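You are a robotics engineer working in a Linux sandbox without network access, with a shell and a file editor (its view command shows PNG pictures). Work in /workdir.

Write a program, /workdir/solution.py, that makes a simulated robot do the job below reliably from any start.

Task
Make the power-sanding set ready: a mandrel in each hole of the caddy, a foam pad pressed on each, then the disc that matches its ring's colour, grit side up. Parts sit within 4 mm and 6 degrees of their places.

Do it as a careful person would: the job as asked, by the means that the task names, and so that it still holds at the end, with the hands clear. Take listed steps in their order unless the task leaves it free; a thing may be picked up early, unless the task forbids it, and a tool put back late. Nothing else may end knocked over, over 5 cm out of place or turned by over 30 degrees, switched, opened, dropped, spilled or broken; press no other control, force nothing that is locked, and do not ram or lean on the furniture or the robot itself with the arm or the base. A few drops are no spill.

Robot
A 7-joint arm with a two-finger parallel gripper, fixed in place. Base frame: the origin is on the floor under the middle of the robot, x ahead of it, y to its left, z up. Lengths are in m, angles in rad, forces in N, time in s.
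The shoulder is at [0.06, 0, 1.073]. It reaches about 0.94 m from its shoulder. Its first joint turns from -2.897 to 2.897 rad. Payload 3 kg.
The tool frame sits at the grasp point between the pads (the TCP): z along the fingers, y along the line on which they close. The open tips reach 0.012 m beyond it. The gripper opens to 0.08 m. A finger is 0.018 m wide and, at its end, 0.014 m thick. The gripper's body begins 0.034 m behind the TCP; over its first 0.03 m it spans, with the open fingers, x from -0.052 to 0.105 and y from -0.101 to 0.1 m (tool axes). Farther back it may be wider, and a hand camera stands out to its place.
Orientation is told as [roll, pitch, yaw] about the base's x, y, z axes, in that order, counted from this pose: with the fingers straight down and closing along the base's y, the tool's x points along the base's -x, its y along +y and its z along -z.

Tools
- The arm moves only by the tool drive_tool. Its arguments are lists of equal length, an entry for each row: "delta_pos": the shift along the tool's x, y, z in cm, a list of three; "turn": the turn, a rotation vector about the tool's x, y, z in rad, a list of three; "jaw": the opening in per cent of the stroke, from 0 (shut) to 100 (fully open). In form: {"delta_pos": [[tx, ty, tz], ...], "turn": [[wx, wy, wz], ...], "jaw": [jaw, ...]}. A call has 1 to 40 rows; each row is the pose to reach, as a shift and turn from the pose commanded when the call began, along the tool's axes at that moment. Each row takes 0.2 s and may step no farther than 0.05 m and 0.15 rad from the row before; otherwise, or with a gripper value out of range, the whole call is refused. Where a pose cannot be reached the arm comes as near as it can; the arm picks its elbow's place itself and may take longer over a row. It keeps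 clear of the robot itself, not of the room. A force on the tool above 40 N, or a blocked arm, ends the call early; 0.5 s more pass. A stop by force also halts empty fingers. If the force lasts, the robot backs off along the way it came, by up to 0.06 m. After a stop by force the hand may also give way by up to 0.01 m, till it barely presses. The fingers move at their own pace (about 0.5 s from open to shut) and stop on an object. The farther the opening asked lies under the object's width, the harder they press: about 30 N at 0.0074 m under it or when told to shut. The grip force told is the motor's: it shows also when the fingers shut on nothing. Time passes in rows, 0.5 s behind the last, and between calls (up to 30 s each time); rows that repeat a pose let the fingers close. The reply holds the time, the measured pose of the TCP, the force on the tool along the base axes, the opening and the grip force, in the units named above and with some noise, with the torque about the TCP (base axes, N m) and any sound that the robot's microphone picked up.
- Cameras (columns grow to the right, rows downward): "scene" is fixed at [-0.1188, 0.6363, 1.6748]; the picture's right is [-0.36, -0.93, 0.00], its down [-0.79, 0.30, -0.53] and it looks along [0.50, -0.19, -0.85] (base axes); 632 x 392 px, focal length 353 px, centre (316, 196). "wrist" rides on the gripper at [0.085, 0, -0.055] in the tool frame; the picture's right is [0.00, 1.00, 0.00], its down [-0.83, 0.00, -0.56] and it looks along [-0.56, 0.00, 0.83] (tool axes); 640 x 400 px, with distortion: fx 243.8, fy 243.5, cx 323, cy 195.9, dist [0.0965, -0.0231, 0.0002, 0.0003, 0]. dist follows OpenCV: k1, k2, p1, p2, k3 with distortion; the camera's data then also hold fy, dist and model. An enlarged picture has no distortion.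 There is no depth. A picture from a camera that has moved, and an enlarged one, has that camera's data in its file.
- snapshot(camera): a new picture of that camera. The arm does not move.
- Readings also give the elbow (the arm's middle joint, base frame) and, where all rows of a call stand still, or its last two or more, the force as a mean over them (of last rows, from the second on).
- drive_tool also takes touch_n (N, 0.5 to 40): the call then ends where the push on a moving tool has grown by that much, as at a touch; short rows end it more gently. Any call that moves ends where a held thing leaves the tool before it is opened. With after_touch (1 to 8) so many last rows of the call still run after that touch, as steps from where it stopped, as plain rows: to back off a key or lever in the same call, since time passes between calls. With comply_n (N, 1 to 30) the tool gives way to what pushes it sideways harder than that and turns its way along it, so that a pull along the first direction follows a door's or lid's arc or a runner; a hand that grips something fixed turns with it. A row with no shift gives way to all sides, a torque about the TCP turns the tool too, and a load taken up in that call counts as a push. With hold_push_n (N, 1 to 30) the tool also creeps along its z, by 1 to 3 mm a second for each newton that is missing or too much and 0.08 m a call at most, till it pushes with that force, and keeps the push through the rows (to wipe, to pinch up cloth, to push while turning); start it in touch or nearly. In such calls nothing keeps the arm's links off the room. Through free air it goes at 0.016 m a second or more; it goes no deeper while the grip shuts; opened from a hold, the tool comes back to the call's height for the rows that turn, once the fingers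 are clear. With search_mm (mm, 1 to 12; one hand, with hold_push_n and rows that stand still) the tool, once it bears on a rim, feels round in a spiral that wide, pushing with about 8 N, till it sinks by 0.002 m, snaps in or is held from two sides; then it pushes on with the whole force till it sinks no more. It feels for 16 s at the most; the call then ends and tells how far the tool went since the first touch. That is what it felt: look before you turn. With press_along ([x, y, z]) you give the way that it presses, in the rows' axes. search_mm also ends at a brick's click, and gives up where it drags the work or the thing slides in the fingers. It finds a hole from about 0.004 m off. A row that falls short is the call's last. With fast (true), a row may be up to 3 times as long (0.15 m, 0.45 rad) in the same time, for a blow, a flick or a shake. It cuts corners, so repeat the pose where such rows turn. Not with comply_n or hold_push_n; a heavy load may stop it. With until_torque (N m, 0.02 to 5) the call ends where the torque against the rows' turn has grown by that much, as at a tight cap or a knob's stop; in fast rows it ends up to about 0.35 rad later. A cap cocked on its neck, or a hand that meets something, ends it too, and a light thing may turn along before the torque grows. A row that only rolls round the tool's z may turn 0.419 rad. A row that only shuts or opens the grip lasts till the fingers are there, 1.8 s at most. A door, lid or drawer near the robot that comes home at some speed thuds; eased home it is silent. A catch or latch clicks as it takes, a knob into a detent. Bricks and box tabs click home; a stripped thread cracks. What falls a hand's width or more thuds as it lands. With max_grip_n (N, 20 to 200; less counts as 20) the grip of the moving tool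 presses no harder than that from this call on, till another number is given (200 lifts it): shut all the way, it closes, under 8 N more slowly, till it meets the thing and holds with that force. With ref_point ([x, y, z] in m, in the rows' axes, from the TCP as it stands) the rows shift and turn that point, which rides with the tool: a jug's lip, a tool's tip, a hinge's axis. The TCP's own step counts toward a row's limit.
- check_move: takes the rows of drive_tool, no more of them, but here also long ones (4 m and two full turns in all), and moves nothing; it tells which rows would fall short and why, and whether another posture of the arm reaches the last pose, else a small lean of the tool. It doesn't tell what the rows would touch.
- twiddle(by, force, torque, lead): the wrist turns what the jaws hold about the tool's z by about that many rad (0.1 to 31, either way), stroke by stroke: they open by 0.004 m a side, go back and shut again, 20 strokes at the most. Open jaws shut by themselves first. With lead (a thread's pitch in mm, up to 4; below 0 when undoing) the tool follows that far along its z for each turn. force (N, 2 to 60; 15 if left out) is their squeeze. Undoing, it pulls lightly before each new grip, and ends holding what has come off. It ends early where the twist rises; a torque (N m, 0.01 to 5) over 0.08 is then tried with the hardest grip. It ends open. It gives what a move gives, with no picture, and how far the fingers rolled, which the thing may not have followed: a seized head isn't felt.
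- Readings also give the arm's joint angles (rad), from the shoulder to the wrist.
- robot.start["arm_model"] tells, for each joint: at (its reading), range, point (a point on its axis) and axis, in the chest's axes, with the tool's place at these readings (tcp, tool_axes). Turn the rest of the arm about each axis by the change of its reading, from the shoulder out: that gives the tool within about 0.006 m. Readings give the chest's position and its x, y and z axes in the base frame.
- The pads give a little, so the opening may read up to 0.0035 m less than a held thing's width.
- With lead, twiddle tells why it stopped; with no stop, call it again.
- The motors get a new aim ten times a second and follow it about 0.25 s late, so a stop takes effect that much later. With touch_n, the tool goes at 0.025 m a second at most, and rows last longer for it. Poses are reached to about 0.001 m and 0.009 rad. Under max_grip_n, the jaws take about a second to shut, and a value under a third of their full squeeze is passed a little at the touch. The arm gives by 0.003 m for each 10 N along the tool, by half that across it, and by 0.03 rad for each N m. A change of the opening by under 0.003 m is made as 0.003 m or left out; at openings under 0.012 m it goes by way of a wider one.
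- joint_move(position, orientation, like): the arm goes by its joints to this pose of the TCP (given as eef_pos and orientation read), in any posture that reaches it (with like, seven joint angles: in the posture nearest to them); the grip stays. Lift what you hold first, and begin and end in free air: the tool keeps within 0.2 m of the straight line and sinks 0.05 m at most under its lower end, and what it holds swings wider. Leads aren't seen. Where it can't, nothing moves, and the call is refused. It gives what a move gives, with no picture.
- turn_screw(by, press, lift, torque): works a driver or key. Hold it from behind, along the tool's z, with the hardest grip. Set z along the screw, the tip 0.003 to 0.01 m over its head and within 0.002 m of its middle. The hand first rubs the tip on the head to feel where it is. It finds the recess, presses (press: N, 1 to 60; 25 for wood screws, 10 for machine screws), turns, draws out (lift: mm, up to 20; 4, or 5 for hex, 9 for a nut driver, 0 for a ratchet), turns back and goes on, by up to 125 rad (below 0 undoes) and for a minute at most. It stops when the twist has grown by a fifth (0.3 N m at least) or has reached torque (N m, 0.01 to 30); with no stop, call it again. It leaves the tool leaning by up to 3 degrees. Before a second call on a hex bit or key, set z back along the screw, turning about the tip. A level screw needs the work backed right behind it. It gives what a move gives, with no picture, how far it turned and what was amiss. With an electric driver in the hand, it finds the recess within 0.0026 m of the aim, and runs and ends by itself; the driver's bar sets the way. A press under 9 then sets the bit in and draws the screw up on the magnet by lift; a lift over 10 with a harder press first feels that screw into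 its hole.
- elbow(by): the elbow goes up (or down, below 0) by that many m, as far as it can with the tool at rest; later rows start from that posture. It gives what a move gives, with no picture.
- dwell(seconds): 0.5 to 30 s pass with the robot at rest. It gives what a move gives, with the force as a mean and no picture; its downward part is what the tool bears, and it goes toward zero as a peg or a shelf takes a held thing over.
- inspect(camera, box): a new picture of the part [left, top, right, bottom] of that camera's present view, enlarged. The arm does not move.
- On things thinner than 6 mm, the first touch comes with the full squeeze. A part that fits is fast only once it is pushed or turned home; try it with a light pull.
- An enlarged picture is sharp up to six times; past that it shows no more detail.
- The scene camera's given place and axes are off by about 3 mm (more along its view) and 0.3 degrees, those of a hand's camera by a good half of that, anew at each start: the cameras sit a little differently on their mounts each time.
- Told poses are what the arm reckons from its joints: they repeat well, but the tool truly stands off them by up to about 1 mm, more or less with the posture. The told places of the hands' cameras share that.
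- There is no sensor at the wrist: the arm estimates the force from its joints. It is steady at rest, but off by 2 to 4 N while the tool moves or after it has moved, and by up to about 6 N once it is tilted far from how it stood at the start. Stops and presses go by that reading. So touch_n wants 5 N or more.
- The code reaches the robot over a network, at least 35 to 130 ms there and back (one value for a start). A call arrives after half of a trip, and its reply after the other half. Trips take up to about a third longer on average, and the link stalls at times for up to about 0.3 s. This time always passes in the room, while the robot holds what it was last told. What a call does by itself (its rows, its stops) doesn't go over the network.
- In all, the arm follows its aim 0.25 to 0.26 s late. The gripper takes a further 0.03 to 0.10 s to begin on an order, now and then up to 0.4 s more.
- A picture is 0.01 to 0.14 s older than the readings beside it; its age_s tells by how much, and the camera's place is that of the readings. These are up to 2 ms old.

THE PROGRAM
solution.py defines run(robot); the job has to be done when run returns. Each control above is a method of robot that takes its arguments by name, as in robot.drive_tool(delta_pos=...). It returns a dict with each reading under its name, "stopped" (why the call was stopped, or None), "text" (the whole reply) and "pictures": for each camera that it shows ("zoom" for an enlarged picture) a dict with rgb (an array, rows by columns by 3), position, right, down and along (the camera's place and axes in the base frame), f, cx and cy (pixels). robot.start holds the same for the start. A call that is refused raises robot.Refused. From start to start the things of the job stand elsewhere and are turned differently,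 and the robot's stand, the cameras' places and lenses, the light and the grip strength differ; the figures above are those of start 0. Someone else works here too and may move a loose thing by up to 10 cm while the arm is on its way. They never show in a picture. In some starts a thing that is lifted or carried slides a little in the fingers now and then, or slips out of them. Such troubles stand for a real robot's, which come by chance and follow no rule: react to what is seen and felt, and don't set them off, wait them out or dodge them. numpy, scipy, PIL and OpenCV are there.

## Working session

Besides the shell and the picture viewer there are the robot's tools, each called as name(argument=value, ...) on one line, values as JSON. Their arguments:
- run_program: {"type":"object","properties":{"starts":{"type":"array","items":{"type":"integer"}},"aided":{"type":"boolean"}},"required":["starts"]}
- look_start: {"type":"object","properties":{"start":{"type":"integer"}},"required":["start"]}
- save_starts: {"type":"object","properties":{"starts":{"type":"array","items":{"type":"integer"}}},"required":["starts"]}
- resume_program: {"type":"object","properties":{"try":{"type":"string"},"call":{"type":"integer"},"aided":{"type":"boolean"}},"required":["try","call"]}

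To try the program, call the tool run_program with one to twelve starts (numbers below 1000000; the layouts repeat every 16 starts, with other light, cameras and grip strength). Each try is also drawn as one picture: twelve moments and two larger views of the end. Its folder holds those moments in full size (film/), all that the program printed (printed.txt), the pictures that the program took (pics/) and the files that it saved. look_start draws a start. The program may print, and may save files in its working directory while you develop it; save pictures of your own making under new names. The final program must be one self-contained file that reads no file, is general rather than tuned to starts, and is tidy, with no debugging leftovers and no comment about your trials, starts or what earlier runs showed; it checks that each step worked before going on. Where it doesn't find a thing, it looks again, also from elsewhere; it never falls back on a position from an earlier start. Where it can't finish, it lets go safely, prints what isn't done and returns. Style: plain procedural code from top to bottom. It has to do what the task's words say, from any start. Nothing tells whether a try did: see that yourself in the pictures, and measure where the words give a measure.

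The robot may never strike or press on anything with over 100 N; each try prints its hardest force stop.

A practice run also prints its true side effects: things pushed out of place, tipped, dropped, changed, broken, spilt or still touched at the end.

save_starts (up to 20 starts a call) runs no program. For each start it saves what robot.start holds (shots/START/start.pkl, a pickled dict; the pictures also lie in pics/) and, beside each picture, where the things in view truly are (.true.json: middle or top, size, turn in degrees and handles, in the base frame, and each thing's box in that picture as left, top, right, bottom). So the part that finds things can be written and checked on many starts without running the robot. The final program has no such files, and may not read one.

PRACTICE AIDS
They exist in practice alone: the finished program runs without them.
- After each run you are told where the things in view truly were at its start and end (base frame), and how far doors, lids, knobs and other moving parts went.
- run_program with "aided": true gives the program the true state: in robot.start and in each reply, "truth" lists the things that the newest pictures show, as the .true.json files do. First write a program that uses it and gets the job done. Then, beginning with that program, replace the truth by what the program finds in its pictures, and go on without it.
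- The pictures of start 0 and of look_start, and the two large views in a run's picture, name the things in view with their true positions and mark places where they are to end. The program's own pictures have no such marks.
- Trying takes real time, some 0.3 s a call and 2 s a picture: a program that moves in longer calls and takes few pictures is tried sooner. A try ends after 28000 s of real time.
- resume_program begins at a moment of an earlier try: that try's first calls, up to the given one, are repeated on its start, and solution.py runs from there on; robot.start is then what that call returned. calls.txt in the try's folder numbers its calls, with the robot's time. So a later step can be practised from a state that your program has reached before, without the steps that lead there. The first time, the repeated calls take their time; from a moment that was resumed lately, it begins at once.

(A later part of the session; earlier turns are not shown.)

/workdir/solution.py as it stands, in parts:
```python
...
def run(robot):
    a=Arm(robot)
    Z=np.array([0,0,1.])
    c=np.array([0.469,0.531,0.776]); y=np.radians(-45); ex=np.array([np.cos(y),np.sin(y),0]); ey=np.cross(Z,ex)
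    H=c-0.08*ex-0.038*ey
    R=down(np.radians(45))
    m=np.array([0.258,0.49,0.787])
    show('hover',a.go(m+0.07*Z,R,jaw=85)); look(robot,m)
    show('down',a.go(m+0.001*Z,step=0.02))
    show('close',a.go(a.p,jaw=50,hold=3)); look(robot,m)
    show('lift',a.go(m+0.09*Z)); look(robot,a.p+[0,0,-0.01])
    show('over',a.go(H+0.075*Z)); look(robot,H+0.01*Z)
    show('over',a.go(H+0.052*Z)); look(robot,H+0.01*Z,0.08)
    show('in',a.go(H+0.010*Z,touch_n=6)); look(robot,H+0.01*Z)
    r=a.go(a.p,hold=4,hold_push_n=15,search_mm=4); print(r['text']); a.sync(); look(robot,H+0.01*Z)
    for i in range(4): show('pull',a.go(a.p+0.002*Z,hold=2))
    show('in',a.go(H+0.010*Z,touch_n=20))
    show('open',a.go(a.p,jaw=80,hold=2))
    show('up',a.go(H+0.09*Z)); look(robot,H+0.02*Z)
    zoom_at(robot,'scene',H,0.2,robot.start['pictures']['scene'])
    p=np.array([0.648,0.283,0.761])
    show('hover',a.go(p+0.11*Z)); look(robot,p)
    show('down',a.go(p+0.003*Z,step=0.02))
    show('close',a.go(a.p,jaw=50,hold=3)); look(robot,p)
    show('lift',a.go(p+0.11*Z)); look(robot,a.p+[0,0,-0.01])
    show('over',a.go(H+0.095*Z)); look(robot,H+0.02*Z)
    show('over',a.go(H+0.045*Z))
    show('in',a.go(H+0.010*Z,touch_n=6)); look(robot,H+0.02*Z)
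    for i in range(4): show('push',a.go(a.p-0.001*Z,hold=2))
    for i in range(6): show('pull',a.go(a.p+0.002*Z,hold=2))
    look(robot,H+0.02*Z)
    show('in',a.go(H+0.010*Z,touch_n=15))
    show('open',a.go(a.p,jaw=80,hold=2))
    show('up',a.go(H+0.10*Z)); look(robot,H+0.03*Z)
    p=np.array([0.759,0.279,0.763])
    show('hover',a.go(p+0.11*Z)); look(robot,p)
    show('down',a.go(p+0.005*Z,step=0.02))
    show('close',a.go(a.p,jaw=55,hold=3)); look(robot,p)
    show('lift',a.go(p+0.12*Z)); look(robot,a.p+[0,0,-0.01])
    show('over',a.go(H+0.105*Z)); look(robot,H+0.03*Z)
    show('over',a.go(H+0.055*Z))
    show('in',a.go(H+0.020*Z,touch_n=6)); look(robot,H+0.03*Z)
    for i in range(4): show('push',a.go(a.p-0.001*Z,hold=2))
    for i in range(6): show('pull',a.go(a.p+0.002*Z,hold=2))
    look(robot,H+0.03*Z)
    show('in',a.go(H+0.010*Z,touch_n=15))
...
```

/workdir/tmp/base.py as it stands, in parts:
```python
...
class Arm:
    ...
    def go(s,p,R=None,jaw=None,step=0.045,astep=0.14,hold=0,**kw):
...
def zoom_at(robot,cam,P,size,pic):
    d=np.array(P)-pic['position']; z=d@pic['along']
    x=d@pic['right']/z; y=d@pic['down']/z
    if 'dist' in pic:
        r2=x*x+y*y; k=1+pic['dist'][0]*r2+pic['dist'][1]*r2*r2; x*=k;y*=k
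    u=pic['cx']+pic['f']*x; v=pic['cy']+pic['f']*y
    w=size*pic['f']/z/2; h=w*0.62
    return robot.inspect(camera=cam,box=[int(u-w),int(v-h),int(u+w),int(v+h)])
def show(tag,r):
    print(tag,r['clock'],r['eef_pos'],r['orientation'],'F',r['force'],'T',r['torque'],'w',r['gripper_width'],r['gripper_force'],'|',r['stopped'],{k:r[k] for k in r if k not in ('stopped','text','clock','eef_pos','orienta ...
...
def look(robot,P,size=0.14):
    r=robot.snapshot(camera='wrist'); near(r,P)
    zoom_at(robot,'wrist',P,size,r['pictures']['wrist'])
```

View /workdir/tmp/a.png

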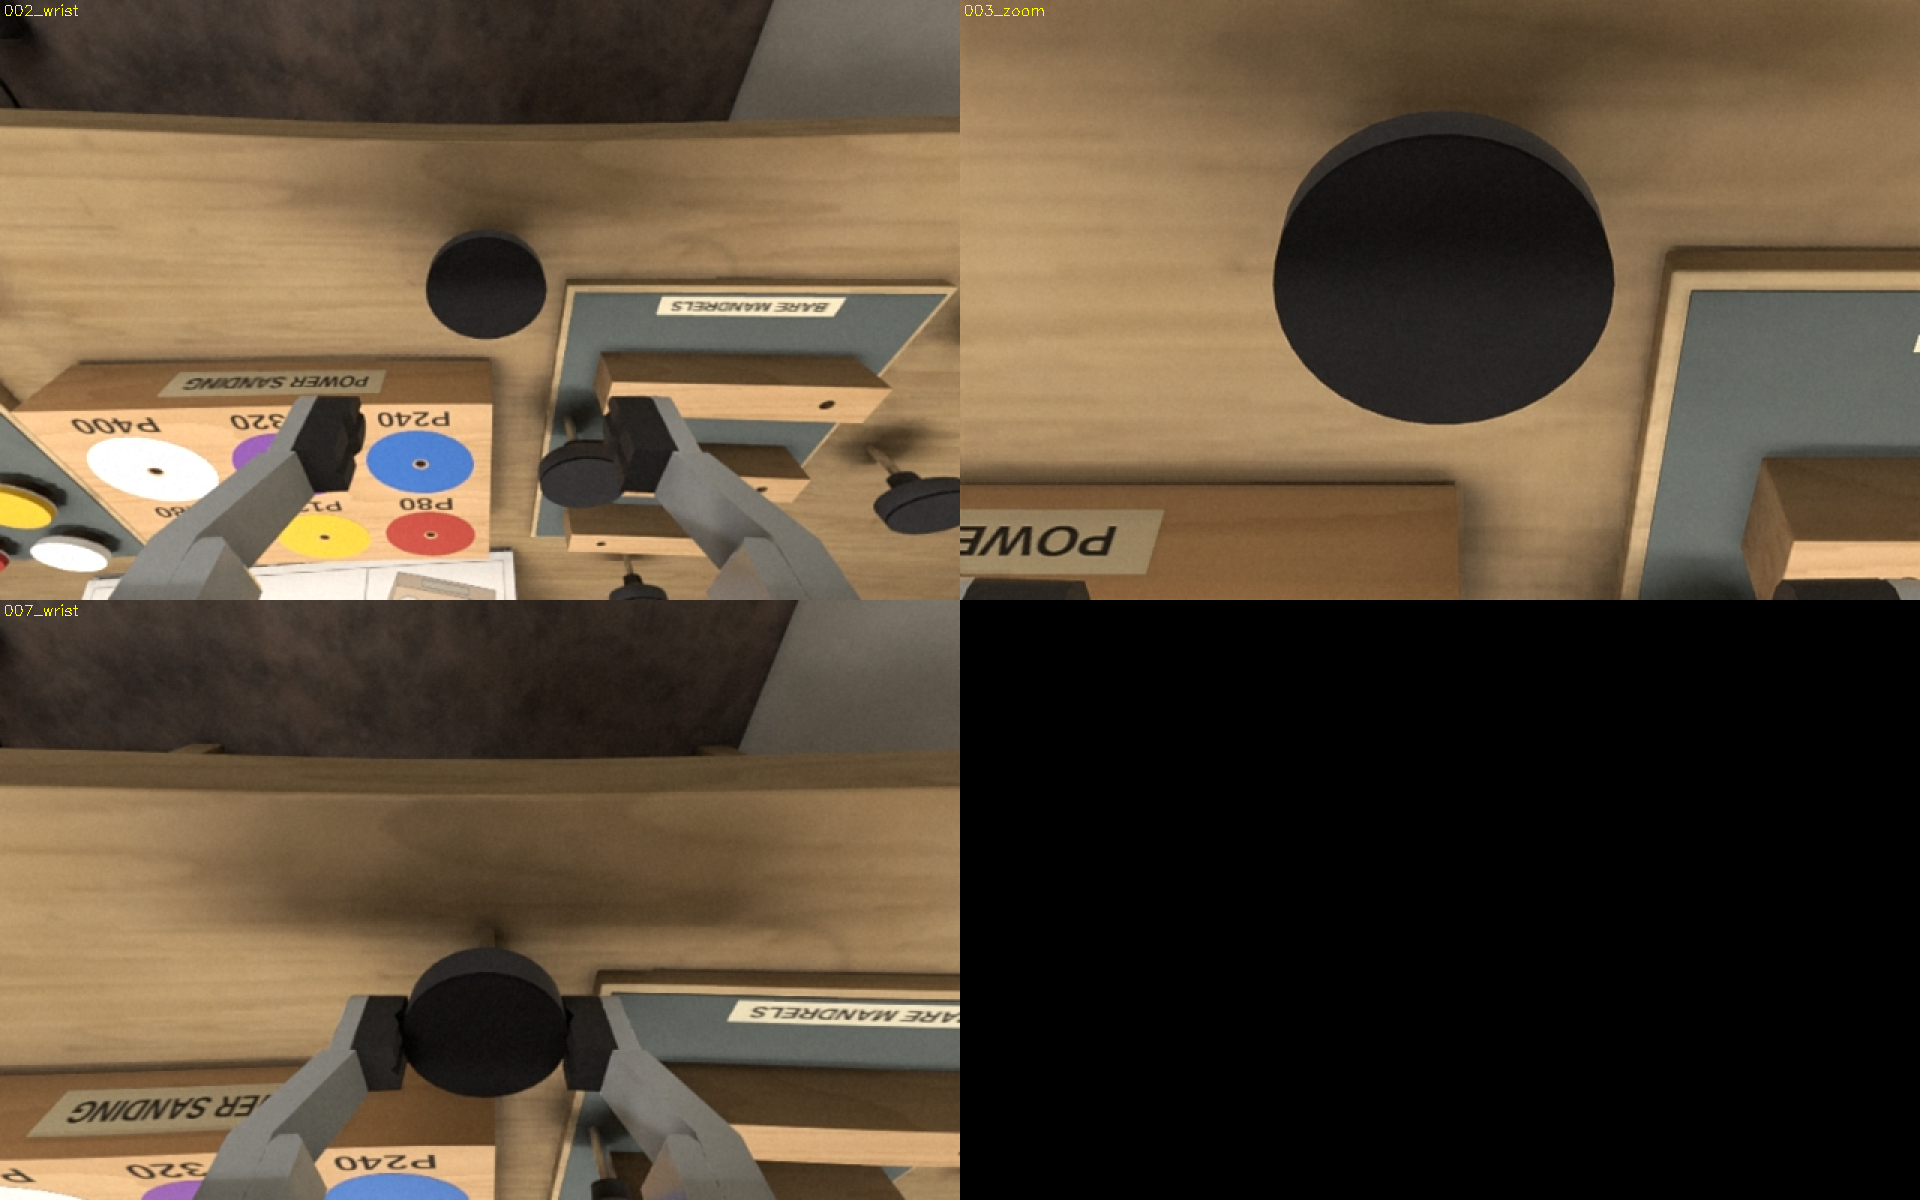

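View /workdir/runs/005_start0/film.png

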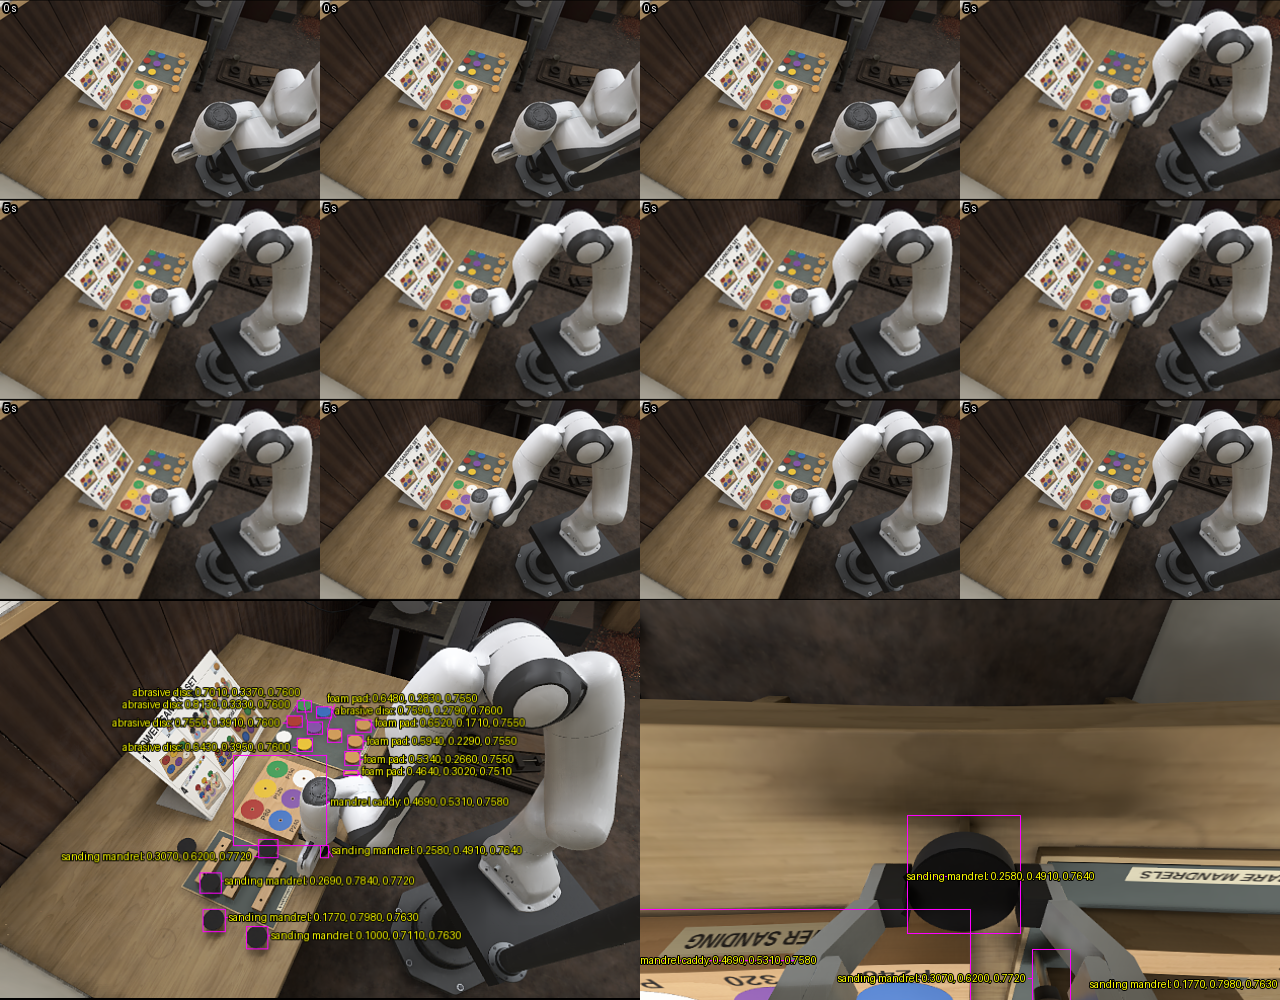

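```bash
cd /workdir; python3 - <<'E'
s=open('tmp/base.py').read()
s=s.replace("return robot.inspect(camera=cam,box=[int(u-w),int(v-h),int(u+w),int(v+h)])","H,W=pic['rgb'].shape[:2]\n    return robot.inspect(camera=cam,box=[max(0,int(u-w)),max(0,int(v-h)),min(W,int(u+w)),min(H,int(v+h))])")
open('tmp/base.py','w').write(s)
t=open('solution.py').read()
t=t[t.index('def run'):]
t=t.replace("show('close',a.go(a.p,jaw=50,hold=3)); look(robot,m)","""for j in (62,58,54,50,45,40,30,0,45):
        show('close %d'%j,a.go(a.p,jaw=j,hold=3))
        if j in (58,40,0): look(robot,m-0.01*Z,0.11)""")
t=t.replace("show('close',a.go(a.p,jaw=50,hold=3)); look(robot,p)","""for j in (62,58,54,50,45,40,30,45):
        show('close %d'%j,a.go(a.p,jaw=j,hold=3))
        if j in (58,30): look(robot,p,0.11)""")
t=t.replace("show('close',a.go(a.p,jaw=55,hold=3)); look(robot,p)","""for j in (66,62,58,54):
        show('close %d'%j,a.go(a.p,jaw=j,hold=3))
    look(robot,p,0.11)""")
open('solution.py','w').write(s+t)
E
```

```text
(no output)
```

run_program(starts=[0], aided=true)

```text
start 0: the program ran to its end; ended at 108 s after 124 calls; force stops 1, the hardest at 40 N; side effects: none; picture: runs/006_start0/film.png
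truly, at the start (base frame, m): mandrel caddy middle [0.469, 0.531, 0.758], turned -45.0 degrees; sanding mandrel middle [0.177, 0.798, 0.763], turned 35.0 degrees; foam pad middle [0.464, 0.302, 0.751], turned -124.0 degrees; abrasive disc middle [0.755, 0.391, 0.76], turned -45.0 degrees; sanding mandrel middle [0.307, 0.62, 0.772], turned -126.0 degrees; foam pad middle [0.594, 0.229, 0.755], turned -45.0 degrees; abrasive disc middle [0.643, 0.395, 0.76], turned -45.0 degrees; sanding mandrel middle [0.1, 0.711, 0.763], turned -108.0 degrees; foam pad middle [0.652, 0.171, 0.755], turned -45.0 degrees; abrasive disc middle [0.813, 0.333, 0.76], turned -45.0 degrees; sanding mandrel middle [0.258, 0.49, 0.763], turned -148.0 degrees; foam pad middle [0.534, 0.266, 0.755], turned 130.0 degrees; abrasive disc middle [0.759, 0.279, 0.76], turned -45.0 degrees; sanding mandrel middle [0.269, 0.784, 0.772], turned -50.0 degrees; foam pad middle [0.648, 0.283, 0.755], turned -45.0 degrees; abrasive disc middle [0.701, 0.337, 0.76], turned -45.0 degrees
truly, at the end (base frame, m): mandrel caddy middle [0.469, 0.531, 0.758], turned -45.0 degrees; sanding mandrel middle [0.177, 0.798, 0.763], turned 35.0 degrees; foam pad middle [0.464, 0.302, 0.751], turned -124.0 degrees; abrasive disc middle [0.755, 0.391, 0.76], turned -45.0 degrees; sanding mandrel middle [0.307, 0.62, 0.772], turned -126.0 degrees; abrasive disc middle [0.643, 0.395, 0.76], turned -45.0 degrees; sanding mandrel middle [0.1, 0.711, 0.763], turned -108.0 degrees; abrasive disc middle [0.813, 0.333, 0.76], turned -45.0 degrees; sanding mandrel middle [0.32, 0.45, 0.763], turned -99.0 degrees; abrasive disc middle [0.387, 0.561, 0.791], turned -45.0 degrees; sanding mandrel middle [0.269, 0.784,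 0.772], turned -50.0 degrees; foam pad middle [0.385, 0.56, 0.782], turned -46.0 degrees; sanding mandrel middle [0.396, 0.824, 0.763], turned -150.0 degrees; abrasive disc middle [0.697, 0.449, 0.76], turned -45.0 degrees; bare mandrels board middle [0.273, 0.702, 0.756], turned -45.0 degrees; sanding set leaflet middle [0.698, 0.687, 0.873], turned -40.0 degrees
.1, 0.6, 7.6] T [0.03, 0.25, 0.04] w 0.0508 29.2 | None {'mean force': [0.1, 0.84, 7.68], 'stops so far': '1, the hardest at 40 N'}
pull 98.5 [0.3858, 0.561, 0.7976] [0.005, -0.003, 0.787] F [0.7, 2.0, 4.1] T [0.0, 0.17, 0.01] w 0.0508 29.2 | None {'mean force': [0.8, 2.15, 4.11], 'stops so far': '1, the hardest at 40 N'}
pull 99.7 [0.3857, 0.561, 0.7978] [0.001, -0.002, 0.789] F [0.2, 1.0, 0.5] T [-0.06, 0.11, 0.03] w 0.0508 29.3 | None {'mean force': [0.48, 1.05, 0.75], 'stops so far': '1, the hardest at 40 N'}
pull 100.8 [0.3858, 0.5608, 0.7996] [0.0, -0.002, 0.789] F [0.6, 1.3, -0.2] T [-0.14, 0.08, -0.12] w 0.0508 29.6 | None {'mean force': [0.53, 1.26, -0.23], 'stops so far': '1, the hardest at 40 N'}
pull 102.0 [0.3858, 0.5608, 0.8017] [0.0, -0.002, 0.789] F [0.7, 0.8, -0.3] T [-0.1, 0.08, -0.04] w 0.0508 29.5 | None {'mean force': [0.69, 0.82, -0.23], 'stops so far': '1, the hardest at 40 N'}
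pull 103.2 [0.3857, 0.5606, 0.8036] [0.0, -0.002, 0.789] F [1.1, 0.5, -0.4] T [-0.02, 0.08, -0.06] w 0.0508 28.8 | None {'mean force': [1.08, 0.59, -0.26], 'stops so far': '1, the hardest at 40 N'}
pull 104.3 [0.3858, 0.5608, 0.8055] [0.0, -0.002, 0.789] F [0.9, 0.6, -0.7] T [-0.03, 0.07, -0.13] w 0.0508 29.0 | None {'mean force': [0.83, 0.54, -0.64], 'stops so far': '1, the hardest at 40 N'}
     abrasive disc [0.387, 0.561, 0.799] 1 [0.796, 0.802]
     foam pad [0.385, 0.56, 0.79] 1 [0.784, 0.797]
stopped stopped in row 1: the force on the tool changed by as much as was asked; the commanded pose now lies on the row's line, as far along as the tool got
in 106.0 [0.3859, 0.5607, 0.7966] [0.0, -0.002, 0.789] F [2.2, 0.2, 1.8] T [-0.22, 0.26, 0.09] w 0.0508 29.2 | stopped in row 1: the force on the tool changed by as much as was asked; the commanded pose now lies on the row's line, as far along as the tool got {'stops so far': '1, the hardest at 40 N', 'stopped in row 1': "the force on the tool changed by as much as was asked; the commanded pose now lies on the row's line, as far along as the tool got"}
open 107.4 [0.3859, 0.5607, 0.7966] [0.001, -0.002, 0.789] F [2.4, 1.3, -0.2] T [-0.2, 0.21, 0.08] w 0.0637 0.0 | None {'mean force': [2.47, 1.29, -0.25], 'stops so far': '1, the hardest at 40 N'}
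up 108.3 [0.3858, 0.5598, 0.8759] [0.001, -0.002, 0.789] F [1.2, -0.1, 0.3] T [0.02, 0.25, 0.08] w 0.0637 0.1 | None {'stops so far': '1, the hardest at 40 N'}
     abrasive disc [0.387, 0.561, 0.791] 0 [0.788, 0.793]
     foam pad [0.385, 0.56, 0.782] 0 [0.776, 0.788]
```

```bash
cd /workdir; cat runs/006*/printed.txt | cut -c1-220
```

```text
hover 2.2 [0.2585, 0.4898, 0.8564] [0.0, 0.0, 0.792] F [2.3, 0.6, 1.4] T [-0.13, 0.14, 0.03] w 0.068 0.0 | None {}
     sanding mandrel [0.258, 0.49, 0.763] 0 [0.74, 0.787]
down 3.7 [0.2582, 0.4907, 0.788] [0.0, -0.004, 0.787] F [0.0, -0.4, 1.9] T [0.01, 0.0, 0.15] w 0.068 0.1 | None {}
close 62 5.2 [0.2577, 0.4901, 0.788] [0.0, -0.004, 0.787] F [-0.2, 0.1, 1.5] T [-0.12, -0.05, 0.15] w 0.05 0.0 | None {'mean force': [-0.22, -0.14, 1.52]}
close 58 6.6 [0.2577, 0.4901, 0.788] [0.0, -0.004, 0.787] F [-0.3, -0.1, 1.6] T [-0.1, -0.06, 0.16] w 0.0461 0.1 | None {'mean force': [-0.26, -0.06, 1.5]}
close 54 8.1 [0.2577, 0.4901, 0.788] [0.0, -0.004, 0.787] F [-0.2, 0.0, 1.5] T [-0.11, -0.05, 0.16] w 0.043 0.0 | None {'mean force': [-0.26, -0.06, 1.51]}
close 50 9.5 [0.2577, 0.49, 0.788] [0.0, -0.004, 0.787] F [-0.3, -0.1, 1.6] T [-0.1, -0.07, 0.15] w 0.04 0.0 | None {'mean force': [-0.27, -0.05, 1.5]}
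close 45 10.8 [0.2577, 0.49, 0.788] [0.0, -0.004, 0.787] F [-0.4, 0.0, 1.5] T [-0.12, -0.08, 0.15] w 0.036 0.0 | None {'mean force': [-0.28, -0.05, 1.52]}
close 40 12.2 [0.2577, 0.4901, 0.788] [0.0, -0.004, 0.787] F [-0.2, -0.1, 1.6] T [-0.09, -0.05, 0.15] w 0.032 0.1 | None {'mean force': [-0.27, -0.03, 1.51]}
close 30 13.9 [0.2577, 0.4901, 0.788] [0.0, -0.004, 0.787] F [-0.4, 0.1, 1.5] T [-0.12, -0.07, 0.16] w 0.0239 0.1 | None {'mean force': [-0.28, -0.06, 1.49]}
close 0 15.5 [0.2577, 0.4901, 0.788] [0.0, -0.004, 0.787] F [-0.4, 0.1, 1.5] T [-0.12, -0.07, 0.15] w 0.0 23.1 | None {'mean force': [-0.29, -0.06, 1.48]}
close 45 17.2 [0.2577, 0.4901, 0.788] [0.0, -0.004, 0.787] F [-0.3, 0.0, 1.4] T [-0.11, -0.07, 0.15] w 0.036 0.1 | None {'mean force': [-0.29, -0.05, 1.47]}
lift 18.3 [0.258, 0.4901, 0.8774] [0.0, -0.003, 0.789] F [0.5, -0.1, -0.3] T [-0.01, 0.17, -0.11] w 0.036 0.0 | None {}
over 19.8 [0.3861, 0.5604, 0.8514] [0.0, 0.002, 0.787] F [0.3, 0.7, 1.3] T [-0.2, 0.12, 0.07] w 0.036 0.1 | None {}
over 20.7 [0.3855, 0.561, 0.828] [0.0, -0.004, 0.789] F [1.3, -0.2, 0.5] T [-0.02, 0.14, 0.09] w 0.036 0.0 | None {}
in 23.1 [0.3855, 0.5609, 0.7881] [0.0, -0.004, 0.789] F [0.6, -0.8, 3.6] T [-0.18, 0.24, 0.09] w 0.036 0.1 | None {}
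stopped stopped in row 5: the force on the tool passed its limit at 40 N (the readings are from after the stop); the commanded pose is now the measured one
clock: 26.9
eef_pos: [0.3859, 0.5636, 0.7883]
orientation: [0.0, -0.002, 0.787]
force: [0.5, 1.0, -0.2]
mean force: [0.17, -0.83, 7.36]
torque: [-0.2, 0.1, 0.26]
gripper_width: 0.036
gripper_force: 0.0
joint angles: [0.7, 0.764, 0.37, 1.778, -0.414, 0.674, 0.513]
elbow: [0.251, 0.199, 1.2479]
joints allow a turn about the tool's z of: [2.269, -4.538]
the tool went since the first touch: [0.0006, 0.0027, 0.0]
chest position: [-0.0, -0.0001, 1.073]
chest axes: [[1.0, 0.0, 0.0], [0.0, 1.0, 0.0], [0.0, 0.0, 1.0]]
stops so far: 1, the hardest at 40 N
stopped in row 5: the force on the tool passed its limit at 40 N (the readings are from after the stop); the commanded pose is now the measured one
pull 28.2 [0.3861, 0.5635, 0.7895] [0.0, -0.003, 0.787] F [0.5, 1.4, 0.4] T [-0.22, 0.12, 0.14] w 0.036 0.0 | None {'mean force': [0.55, 1.38, 0.29], 'stops so far': '1, the hardest at 40 N'}
pull 29.3 [0.3859, 0.5637, 0.7917] [0.0, -0.003, 0.787] F [0.2, 1.8, -0.2] T [-0.3, 0.05, 0.0] w 0.036 0.1 | None {'mean force': [0.22, 1.84, -0.22], 'stops so far': '1, the hardest at 40 N'}
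pull 30.5 [0.3859, 0.5639, 0.7936] [0.0, -0.003, 0.787] F [-0.2, 1.6, -0.5] T [-0.25, 0.06, 0.05] w 0.036 0.1 | None {'mean force': [-0.09, 1.67, -0.51], 'stops so far': '1, the hardest at 40 N'}
pull 31.6 [0.386, 0.5637, 0.7955] [0.0, -0.003, 0.787] F [0.4, 0.9, -0.2] T [-0.21, 0.19, -0.01] w 0.036 0.0 | None {'mean force': [0.42, 0.99, -0.18], 'stops so far': '1, the hardest at 40 N'}
in 32.6 [0.3865, 0.5612, 0.7883] [0.0, -0.005, 0.789] F [0.4, 2.7, 3.5] T [-0.29, 0.07, 0.17] w 0.036 0.3 | None {'stops so far': '1, the hardest at 40 N'}
open 34.5 [0.3864, 0.5611, 0.7882] [0.0, -0.002, 0.789] F [0.2, 1.0, 0.7] T [-0.22, 0.14, 0.12] w 0.0641 0.1 | None {'mean force': [0.27, 1.3, 0.56], 'stops so far': '1, the hardest at 40 N'}
up 35.5 [0.3863, 0.5601, 0.8651] [0.0, -0.003, 0.787] F [0.5, -0.7, -0.6] T [0.01, 0.13, 0.04] w 0.0641 0.1 | None {'stops so far': '1, the hardest at 40 N'}
hover 38.0 [0.6498, 0.2836, 0.87] [0.003, -0.002, 0.789] F [-0.1, 0.1, 0.4] T [-0.2, -0.01, 0.08] w 0.0641 0.1 | None {'stops so far': '1, the hardest at 40 N'}
     foam pad [0.648, 0.283, 0.755] 0 [0.749, 0.761]
down 39.9 [0.6494, 0.2836, 0.764] [0.0, -0.003, 0.789] F [0.9, -0.2, -0.1] T [-0.03, 0.03, 0.09] w 0.0641 0.1 | None {'stops so far': '1, the hardest at 40 N'}
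close 62 41.3 [0.6493, 0.2836, 0.7639] [0.0, -0.002, 0.789] F [1.0, -0.3, -0.4] T [0.01, 0.07, 0.05] w 0.05 0.6 | None {'mean force': [1.04, -0.37, -0.45], 'stops so far': '1, the hardest at 40 N'}
stopped stopped in row 2: the held thing left the tool; the commanded pose is now the measured one
close 58 42.4 [0.6493, 0.2835, 0.764] [0.0, -0.002, 0.789] F [1.0, -0.4, -0.4] T [0.02, 0.08, 0.06] w 0.0455 1.7 | stopped in row 2: the held thing left the tool; the commanded pose is now the measured one {'mean force':
     foam pad [0.648, 0.282, 0.755] 1 [0.749, 0.762]
close 54 44.0 [0.6493, 0.2835, 0.764] [0.0, -0.002, 0.789] F [1.0, -0.6, -0.6] T [0.02, 0.07, 0.07] w 0.0436 2.7 | None {'mean force': [1.05, -0.44, -0.57], 'stops so far': '1, the hardest at 40 N'}
close 50 45.6 [0.6493, 0.2836, 0.7642] [0.002, -0.002, 0.787] F [1.1, -0.2, 0.1] T [0.0, 0.11, 0.0] w 0.041 4.8 | None {'mean force': [1.04, -0.28, -0.15], 'stops so far': '1, the hardest at 40 N'}
close 45 47.0 [0.6493, 0.2836, 0.7642] [0.002, -0.002, 0.787] F [1.2, -0.4, -0.6] T [0.0, 0.1, 0.01] w 0.0376 7.9 | None {'mean force': [1.12, -0.28, -0.52], 'stops so far': '1, the hardest at 40 N'}
close 40 48.5 [0.6493, 0.2836, 0.7642] [0.002, -0.002, 0.789] F [1.1, -0.4, -0.7] T [0.0, 0.09, 0.02] w 0.0347 12.7 | None {'mean force': [1.11, -0.27, -0.63], 'stops so far': '1, the hardest at 40 N'}
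close 30 50.1 [0.6493, 0.2836, 0.7642] [0.002, -0.002, 0.789] F [1.1, -0.3, -0.6] T [-0.01, 0.09, 0.01] w 0.031 27.1 | None {'mean force': [1.1, -0.28, -0.62], 'stops so far': '1, the hardest at 40 N'}
     foam pad [0.649, 0.283, 0.755] 0 [0.749, 0.761]
close 45 51.8 [0.6493, 0.2836, 0.7642] [0.002, -0.002, 0.789] F [1.2, -0.2, -0.6] T [-0.02, 0.11, 0.01] w 0.0378 8.1 | None {'mean force': [1.1, -0.26, -0.65], 'stops so far': '1, the hardest at 40 N'}
lift 53.0 [0.6474, 0.2826, 0.8705] [0.0, -0.003, 0.787] F [0.8, 0.5, -2.1] T [-0.19, 0.14, 0.0] w 0.0378 7.3 | None {'stops so far': '1, the hardest at 40 N'}
     foam pad [0.647, 0.282, 0.862] 0 [0.856, 0.868]
over 55.5 [0.3857, 0.5608, 0.871] [-0.003, -0.002, 0.787] F [1.4, 0.2, 0.0] T [-0.11, 0.21, 0.05] w 0.0378 7.8 | None {'stops so far': '1, the hardest at 40 N'}
     foam pad [0.385, 0.561, 0.862] 0 [0.856, 0.868]
over 56.7 [0.3859, 0.5612, 0.8211] [0.0, -0.002, 0.787] F [-0.5, 0.6, -0.8] T [-0.22, 0.02, 0.17] w 0.0378 7.4 | None {'stops so far': '1, the hardest at 40 N'}
stopped stopped in row 1: the force on the tool changed by as much as was asked; the commanded pose now lies on the row's line, as far along as the tool got
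in 58.9 [0.3849, 0.5618, 0.7908] [0.0, -0.002, 0.789] F [-0.2, 0.6, 0.6] T [-0.05, 0.12, 0.16] w 0.0378 7.6 | stopped in row 1: the force on the tool changed by as much as was asked; the commanded pose now lies on the ro
     foam pad [0.385, 0.561, 0.782] 0 [0.776, 0.788]
push 60.2 [0.3857, 0.5617, 0.791] [0.0, -0.002, 0.789] F [-0.9, 0.7, 2.9] T [-0.11, 0.03, 0.18] w 0.0378 7.4 | None {'mean force': [-0.94, 0.55, 2.69], 'stops so far': '1, the hardest at 40 N'}
push 61.4 [0.3857, 0.5617, 0.791] [0.0, -0.003, 0.789] F [0.0, 2.2, 4.0] T [-0.13, 0.04, 0.19] w 0.038 8.0 | None {'mean force': [0.05, 2.27, 3.92], 'stops so far': '1, the hardest at 40 N'}
push 62.5 [0.3857, 0.5617, 0.791] [0.0, -0.003, 0.789] F [-1.7, -1.4, 6.7] T [-0.11, 0.05, 0.18] w 0.0378 7.5 | None {'mean force': [-1.79, -1.48, 6.99], 'stops so far': '1, the hardest at 40 N'}
push 63.7 [0.3857, 0.5617, 0.791] [0.0, -0.005, 0.789] F [-0.9, 0.5, 8.0] T [-0.15, 0.04, 0.17] w 0.0378 6.9 | None {'mean force': [-0.88, 0.49, 7.98], 'stops so far': '1, the hardest at 40 N'}
pull 64.8 [0.3857, 0.5617, 0.791] [0.0, -0.005, 0.789] F [0.1, 2.1, 4.1] T [-0.11, 0.05, 0.18] w 0.038 7.6 | None {'mean force': [-0.04, 2.08, 3.86], 'stops so far': '1, the hardest at 40 N'}
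pull 66.0 [0.3857, 0.5614, 0.791] [0.0, -0.002, 0.787] F [-0.1, 0.7, -0.1] T [-0.08, 0.02, 0.14] w 0.0378 7.9 | None {'mean force': [-0.21, 0.58, 0.61], 'stops so far': '1, the hardest at 40 N'}
pull 67.2 [0.386, 0.5612, 0.793] [0.0, -0.002, 0.789] F [-0.1, -0.2, -0.1] T [0.05, 0.05, 0.01] w 0.0378 7.4 | None {'mean force': [-0.06, -0.12, -0.2], 'stops so far': '1, the hardest at 40 N'}
pull 68.3 [0.386, 0.5614, 0.7948] [0.0, -0.002, 0.789] F [0.6, 0.7, 0.3] T [-0.01, 0.14, -0.03] w 0.0378 7.9 | None {'mean force': [0.44, 0.59, 0.29], 'stops so far': '1, the hardest at 40 N'}
pull 69.5 [0.3861, 0.5614, 0.7969] [0.0, -0.002, 0.789] F [0.2, 0.9, 0.2] T [-0.07, 0.08, 0.01] w 0.0378 7.6 | None {'mean force': [0.27, 0.79, 0.21], 'stops so far': '1, the hardest at 40 N'}
pull 70.6 [0.3858, 0.5614, 0.7989] [0.0, -0.002, 0.789] F [0.5, 0.9, 0.6] T [-0.05, 0.13, 0.02] w 0.0378 7.8 | None {'mean force': [0.51, 0.74, 0.58], 'stops so far': '1, the hardest at 40 N'}
     foam pad [0.386, 0.56, 0.79] 0 [0.784, 0.796]
stopped stopped in row 1: the force on the tool changed by as much as was asked; the commanded pose now lies on the row's line, as far along as the tool got
in 72.1 [0.3856, 0.5608, 0.7907] [0.0, -0.002, 0.789] F [0.1, 2.2, 2.1] T [-0.3, 0.1, 0.16] w 0.0378 8.1 | stopped in row 1: the force on the tool changed by as much as was asked; the commanded pose now lies on the row's
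open 73.4 [0.3861, 0.5607, 0.7907] [0.0, -0.002, 0.789] F [0.0, 2.2, 1.6] T [-0.18, 0.12, 0.12] w 0.0637 0.0 | None {'mean force': [0.15, 2.28, 1.62], 'stops so far': '1, the hardest at 40 N'}
up 74.4 [0.386, 0.56, 0.8765] [0.0, -0.004, 0.789] F [0.5, 1.0, -0.1] T [-0.09, 0.02, 0.01] w 0.0637 0.0 | None {'stops so far': '1, the hardest at 40 N'}
     foam pad [0.385, 0.56, 0.782] 0 [0.776, 0.788]
hover 77.4 [0.7593, 0.2775, 0.8725] [0.003, -0.002, 0.789] F [0.4, -0.8, 0.2] T [0.06, 0.05, 0.05] w 0.0637 0.0 | None {'stops so far': '1, the hardest at 40 N'}
     abrasive disc [0.759, 0.279, 0.76] 0 [0.758, 0.763]
down 79.3 [0.7589, 0.2783, 0.7678] [0.001, -0.002, 0.789] F [0.9, 0.4, 0.9] T [-0.2, 0.1, 0.02] w 0.0637 0.0 | None {'stops so far': '1, the hardest at 40 N'}
close 66 80.9 [0.7587, 0.2783, 0.7676] [0.001, -0.002, 0.789] F [1.1, 0.3, 0.7] T [-0.17, 0.1, 0.01] w 0.0527 0.0 | None {'mean force': [1.01, 0.32, 0.7], 'stops so far': '1, the hardest at 40 N'}
close 62 82.2 [0.7587, 0.2783, 0.7676] [0.001, -0.002, 0.789] F [1.0, 0.2, 0.7] T [-0.15, 0.09, 0.01] w 0.0509 17.6 | None {'mean force': [1.0, 0.29, 0.71], 'stops so far': '1, the hardest at 40 N'}
close 58 83.6 [0.7587, 0.2783, 0.7676] [0.001, -0.002, 0.789] F [1.0, 0.5, 0.7] T [-0.18, 0.09, 0.0] w 0.0509 17.2 | None {'mean force': [1.0, 0.32, 0.71], 'stops so far': '1, the hardest at 40 N'}
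close 54 85.0 [0.7587, 0.2783, 0.7676] [0.001, -0.002, 0.789] F [1.0, 0.3, 0.7] T [-0.18, 0.1, 0.01] w 0.0508 29.3 | None {'mean force': [1.0, 0.33, 0.7], 'stops so far': '1, the hardest at 40 N'}
     abrasive disc [0.76, 0.278, 0.761] 1 [0.758, 0.764]
lift 86.3 [0.7588, 0.2777, 0.8824] [0.001, 0.0, 0.789] F [0.1, -0.4, -1.1] T [-0.16, 0.15, 0.08] w 0.0508 29.5 | None {'stops so far': '1, the hardest at 40 N'}
     abrasive disc [0.76, 0.278, 0.876] 1 [0.873, 0.879]
over 89.2 [0.3865, 0.5603, 0.8813] [0.0, -0.002, 0.787] F [0.1, -0.2, 0.2] T [-0.14, 0.1, 0.04] w 0.0508 29.4 | None {'stops so far': '1, the hardest at 40 N'}
     abrasive disc [0.387, 0.561, 0.875] 1 [0.872, 0.878]
     foam pad [0.385, 0.56, 0.782] 0 [0.776, 0.788]
over 90.3 [0.386, 0.5607, 0.8308] [0.0, -0.002, 0.789] F [-0.8, 0.5, -0.5] T [-0.08, -0.14, 0.09] w 0.0508 29.1 | None {'stops so far': '1, the hardest at 40 N'}
stopped stopped in row 1: the force on the tool changed by as much as was asked; the commanded pose now lies on the row's line, as far along as the tool got
in 92.6 [0.3857, 0.5607, 0.7978] [0.002, -0.002, 0.789] F [0.2, 1.1, 0.4] T [-0.09, 0.12, 0.04] w 0.0508 29.0 | stopped in row 1: the force on the tool changed by as much as was asked; the commanded pose now lies on the 
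     abrasive disc [0.387, 0.561, 0.791] 1 [0.788, 0.794]
     foam pad [0.385, 0.56, 0.783] 1 [0.776, 0.789]
push 93.9 [0.3857, 0.5607, 0.7977] [0.002, -0.002, 0.789] F [0.3, 0.9, 2.3] T [-0.05, 0.14, 0.03] w 0.0508 29.6 | None {'mean force': [0.16, 0.68, 2.17], 'stops so far': '1, the hardest at 40 N'}
push 95.0 [0.3858, 0.5608, 0.7976] [0.004, -0.002, 0.789] F [0.0, 0.2, 4.3] T [-0.03, 0.19, 0.05] w 0.0508 29.1 | None {'mean force': [-0.09, 0.12, 4.44], 'stops so far': '1, the hardest at 40 N'}
push 96.2 [0.3859, 0.5611, 0.7976] [0.005, -0.002, 0.789] F [-0.4, -0.3, 6.3] T [-0.02, 0.22, 0.06] w 0.0508 29.3 | None {'mean force': [-0.52, -0.66, 6.36], 'stops so far': '1, the hardest at 40 N'}
push 97.4 [0.3859, 0.5611, 0.7975] [0.007, -0.005, 0.789] F [0.1, 0.6, 7.6] T [0.03, 0.25, 0.04] w 0.0508 29.2 | None {'mean force': [0.1, 0.84, 7.68], 'stops so far': '1, the hardest at 40 N'}
pull 98.5 [0.3858, 0.561, 0.7976] [0.005, -0.003, 0.787] F [0.7, 2.0, 4.1] T [0.0, 0.17, 0.01] w 0.0508 29.2 | None {'mean force': [0.8, 2.15, 4.11], 'stops so far': '1, the hardest at 40 N'}
pull 99.7 [0.3857, 0.561, 0.7978] [0.001, -0.002, 0.789] F [0.2, 1.0, 0.5] T [-0.06, 0.11, 0.03] w 0.0508 29.3 | None {'mean force': [0.48, 1.05, 0.75], 'stops so far': '1, the hardest at 40 N'}
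pull 100.8 [0.3858, 0.5608, 0.7996] [0.0, -0.002, 0.789] F [0.6, 1.3, -0.2] T [-0.14, 0.08, -0.12] w 0.0508 29.6 | None {'mean force': [0.53, 1.26, -0.23], 'stops so far': '1, the hardest at 40 N'}
pull 102.0 [0.3858, 0.5608, 0.8017] [0.0, -0.002, 0.789] F [0.7, 0.8, -0.3] T [-0.1, 0.08, -0.04] w 0.0508 29.5 | None {'mean force': [0.69, 0.82, -0.23], 'stops so far': '1, the hardest at 40 N'}
pull 103.2 [0.3857, 0.5606, 0.8036] [0.0, -0.002, 0.789] F [1.1, 0.5, -0.4] T [-0.02, 0.08, -0.06] w 0.0508 28.8 | None {'mean force': [1.08, 0.59, -0.26], 'stops so far': '1, the hardest at 40 N'}
pull 104.3 [0.3858, 0.5608, 0.8055] [0.0, -0.002, 0.789] F [0.9, 0.6, -0.7] T [-0.03, 0.07, -0.13] w 0.0508 29.0 | None {'mean force': [0.83, 0.54, -0.64], 'stops so far': '1, the hardest at 40 N'}
     abrasive disc [0.387, 0.561, 0.799] 1 [0.796, 0.802]
     foam pad [0.385, 0.56, 0.79] 1 [0.784, 0.797]
stopped stopped in row 1: the force on the tool changed by as much as was asked; the commanded pose now lies on the row's line, as far along as the tool got
in 106.0 [0.3859, 0.5607, 0.7966] [0.0, -0.002, 0.789] F [2.2, 0.2, 1.8] T [-0.22, 0.26, 0.09] w 0.0508 29.2 | stopped in row 1: the force on the tool changed by as much as was asked; the commanded pose now lies on the r
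open 107.4 [0.3859, 0.5607, 0.7966] [0.001, -0.002, 0.789] F [2.4, 1.3, -0.2] T [-0.2, 0.21, 0.08] w 0.0637 0.0 | None {'mean force': [2.47, 1.29, -0.25], 'stops so far': '1, the hardest at 40 N'}
up 108.3 [0.3858, 0.5598, 0.8759] [0.001, -0.002, 0.789] F [1.2, -0.1, 0.3] T [0.02, 0.25, 0.08] w 0.0637 0.1 | None {'stops so far': '1, the hardest at 40 N'}
     abrasive disc [0.387, 0.561, 0.791] 0 [0.788, 0.793]
     foam pad [0.385, 0.56, 0.782] 0 [0.776, 0.788]
```

```bash
cd /workdir; python3 - <<'E'
import cv2,glob,numpy as np,os
fs=[f for f in sorted(glob.glob('runs/006_start0/pics/*zoom.png'))]
fs=[fs[i] for i in (0,1,6,10,11,12,13,14,15,16,18,19,20,21,22,23)]
ims=[]
for f in fs:
    im=cv2.resize(cv2.imread(f),(480,300),interpolation=cv2.INTER_AREA); cv2.putText(im,os.path.basename(f)[:-4],(3,15),0,0.5,(0,255,255),1); ims.append(im)
cv2.imwrite('/workdir/tmp/a.png',np.vstack([np.hstack(ims[i:i+4]) for i in range(0,len(ims),4)]))
E
```

```text
(no output)
```

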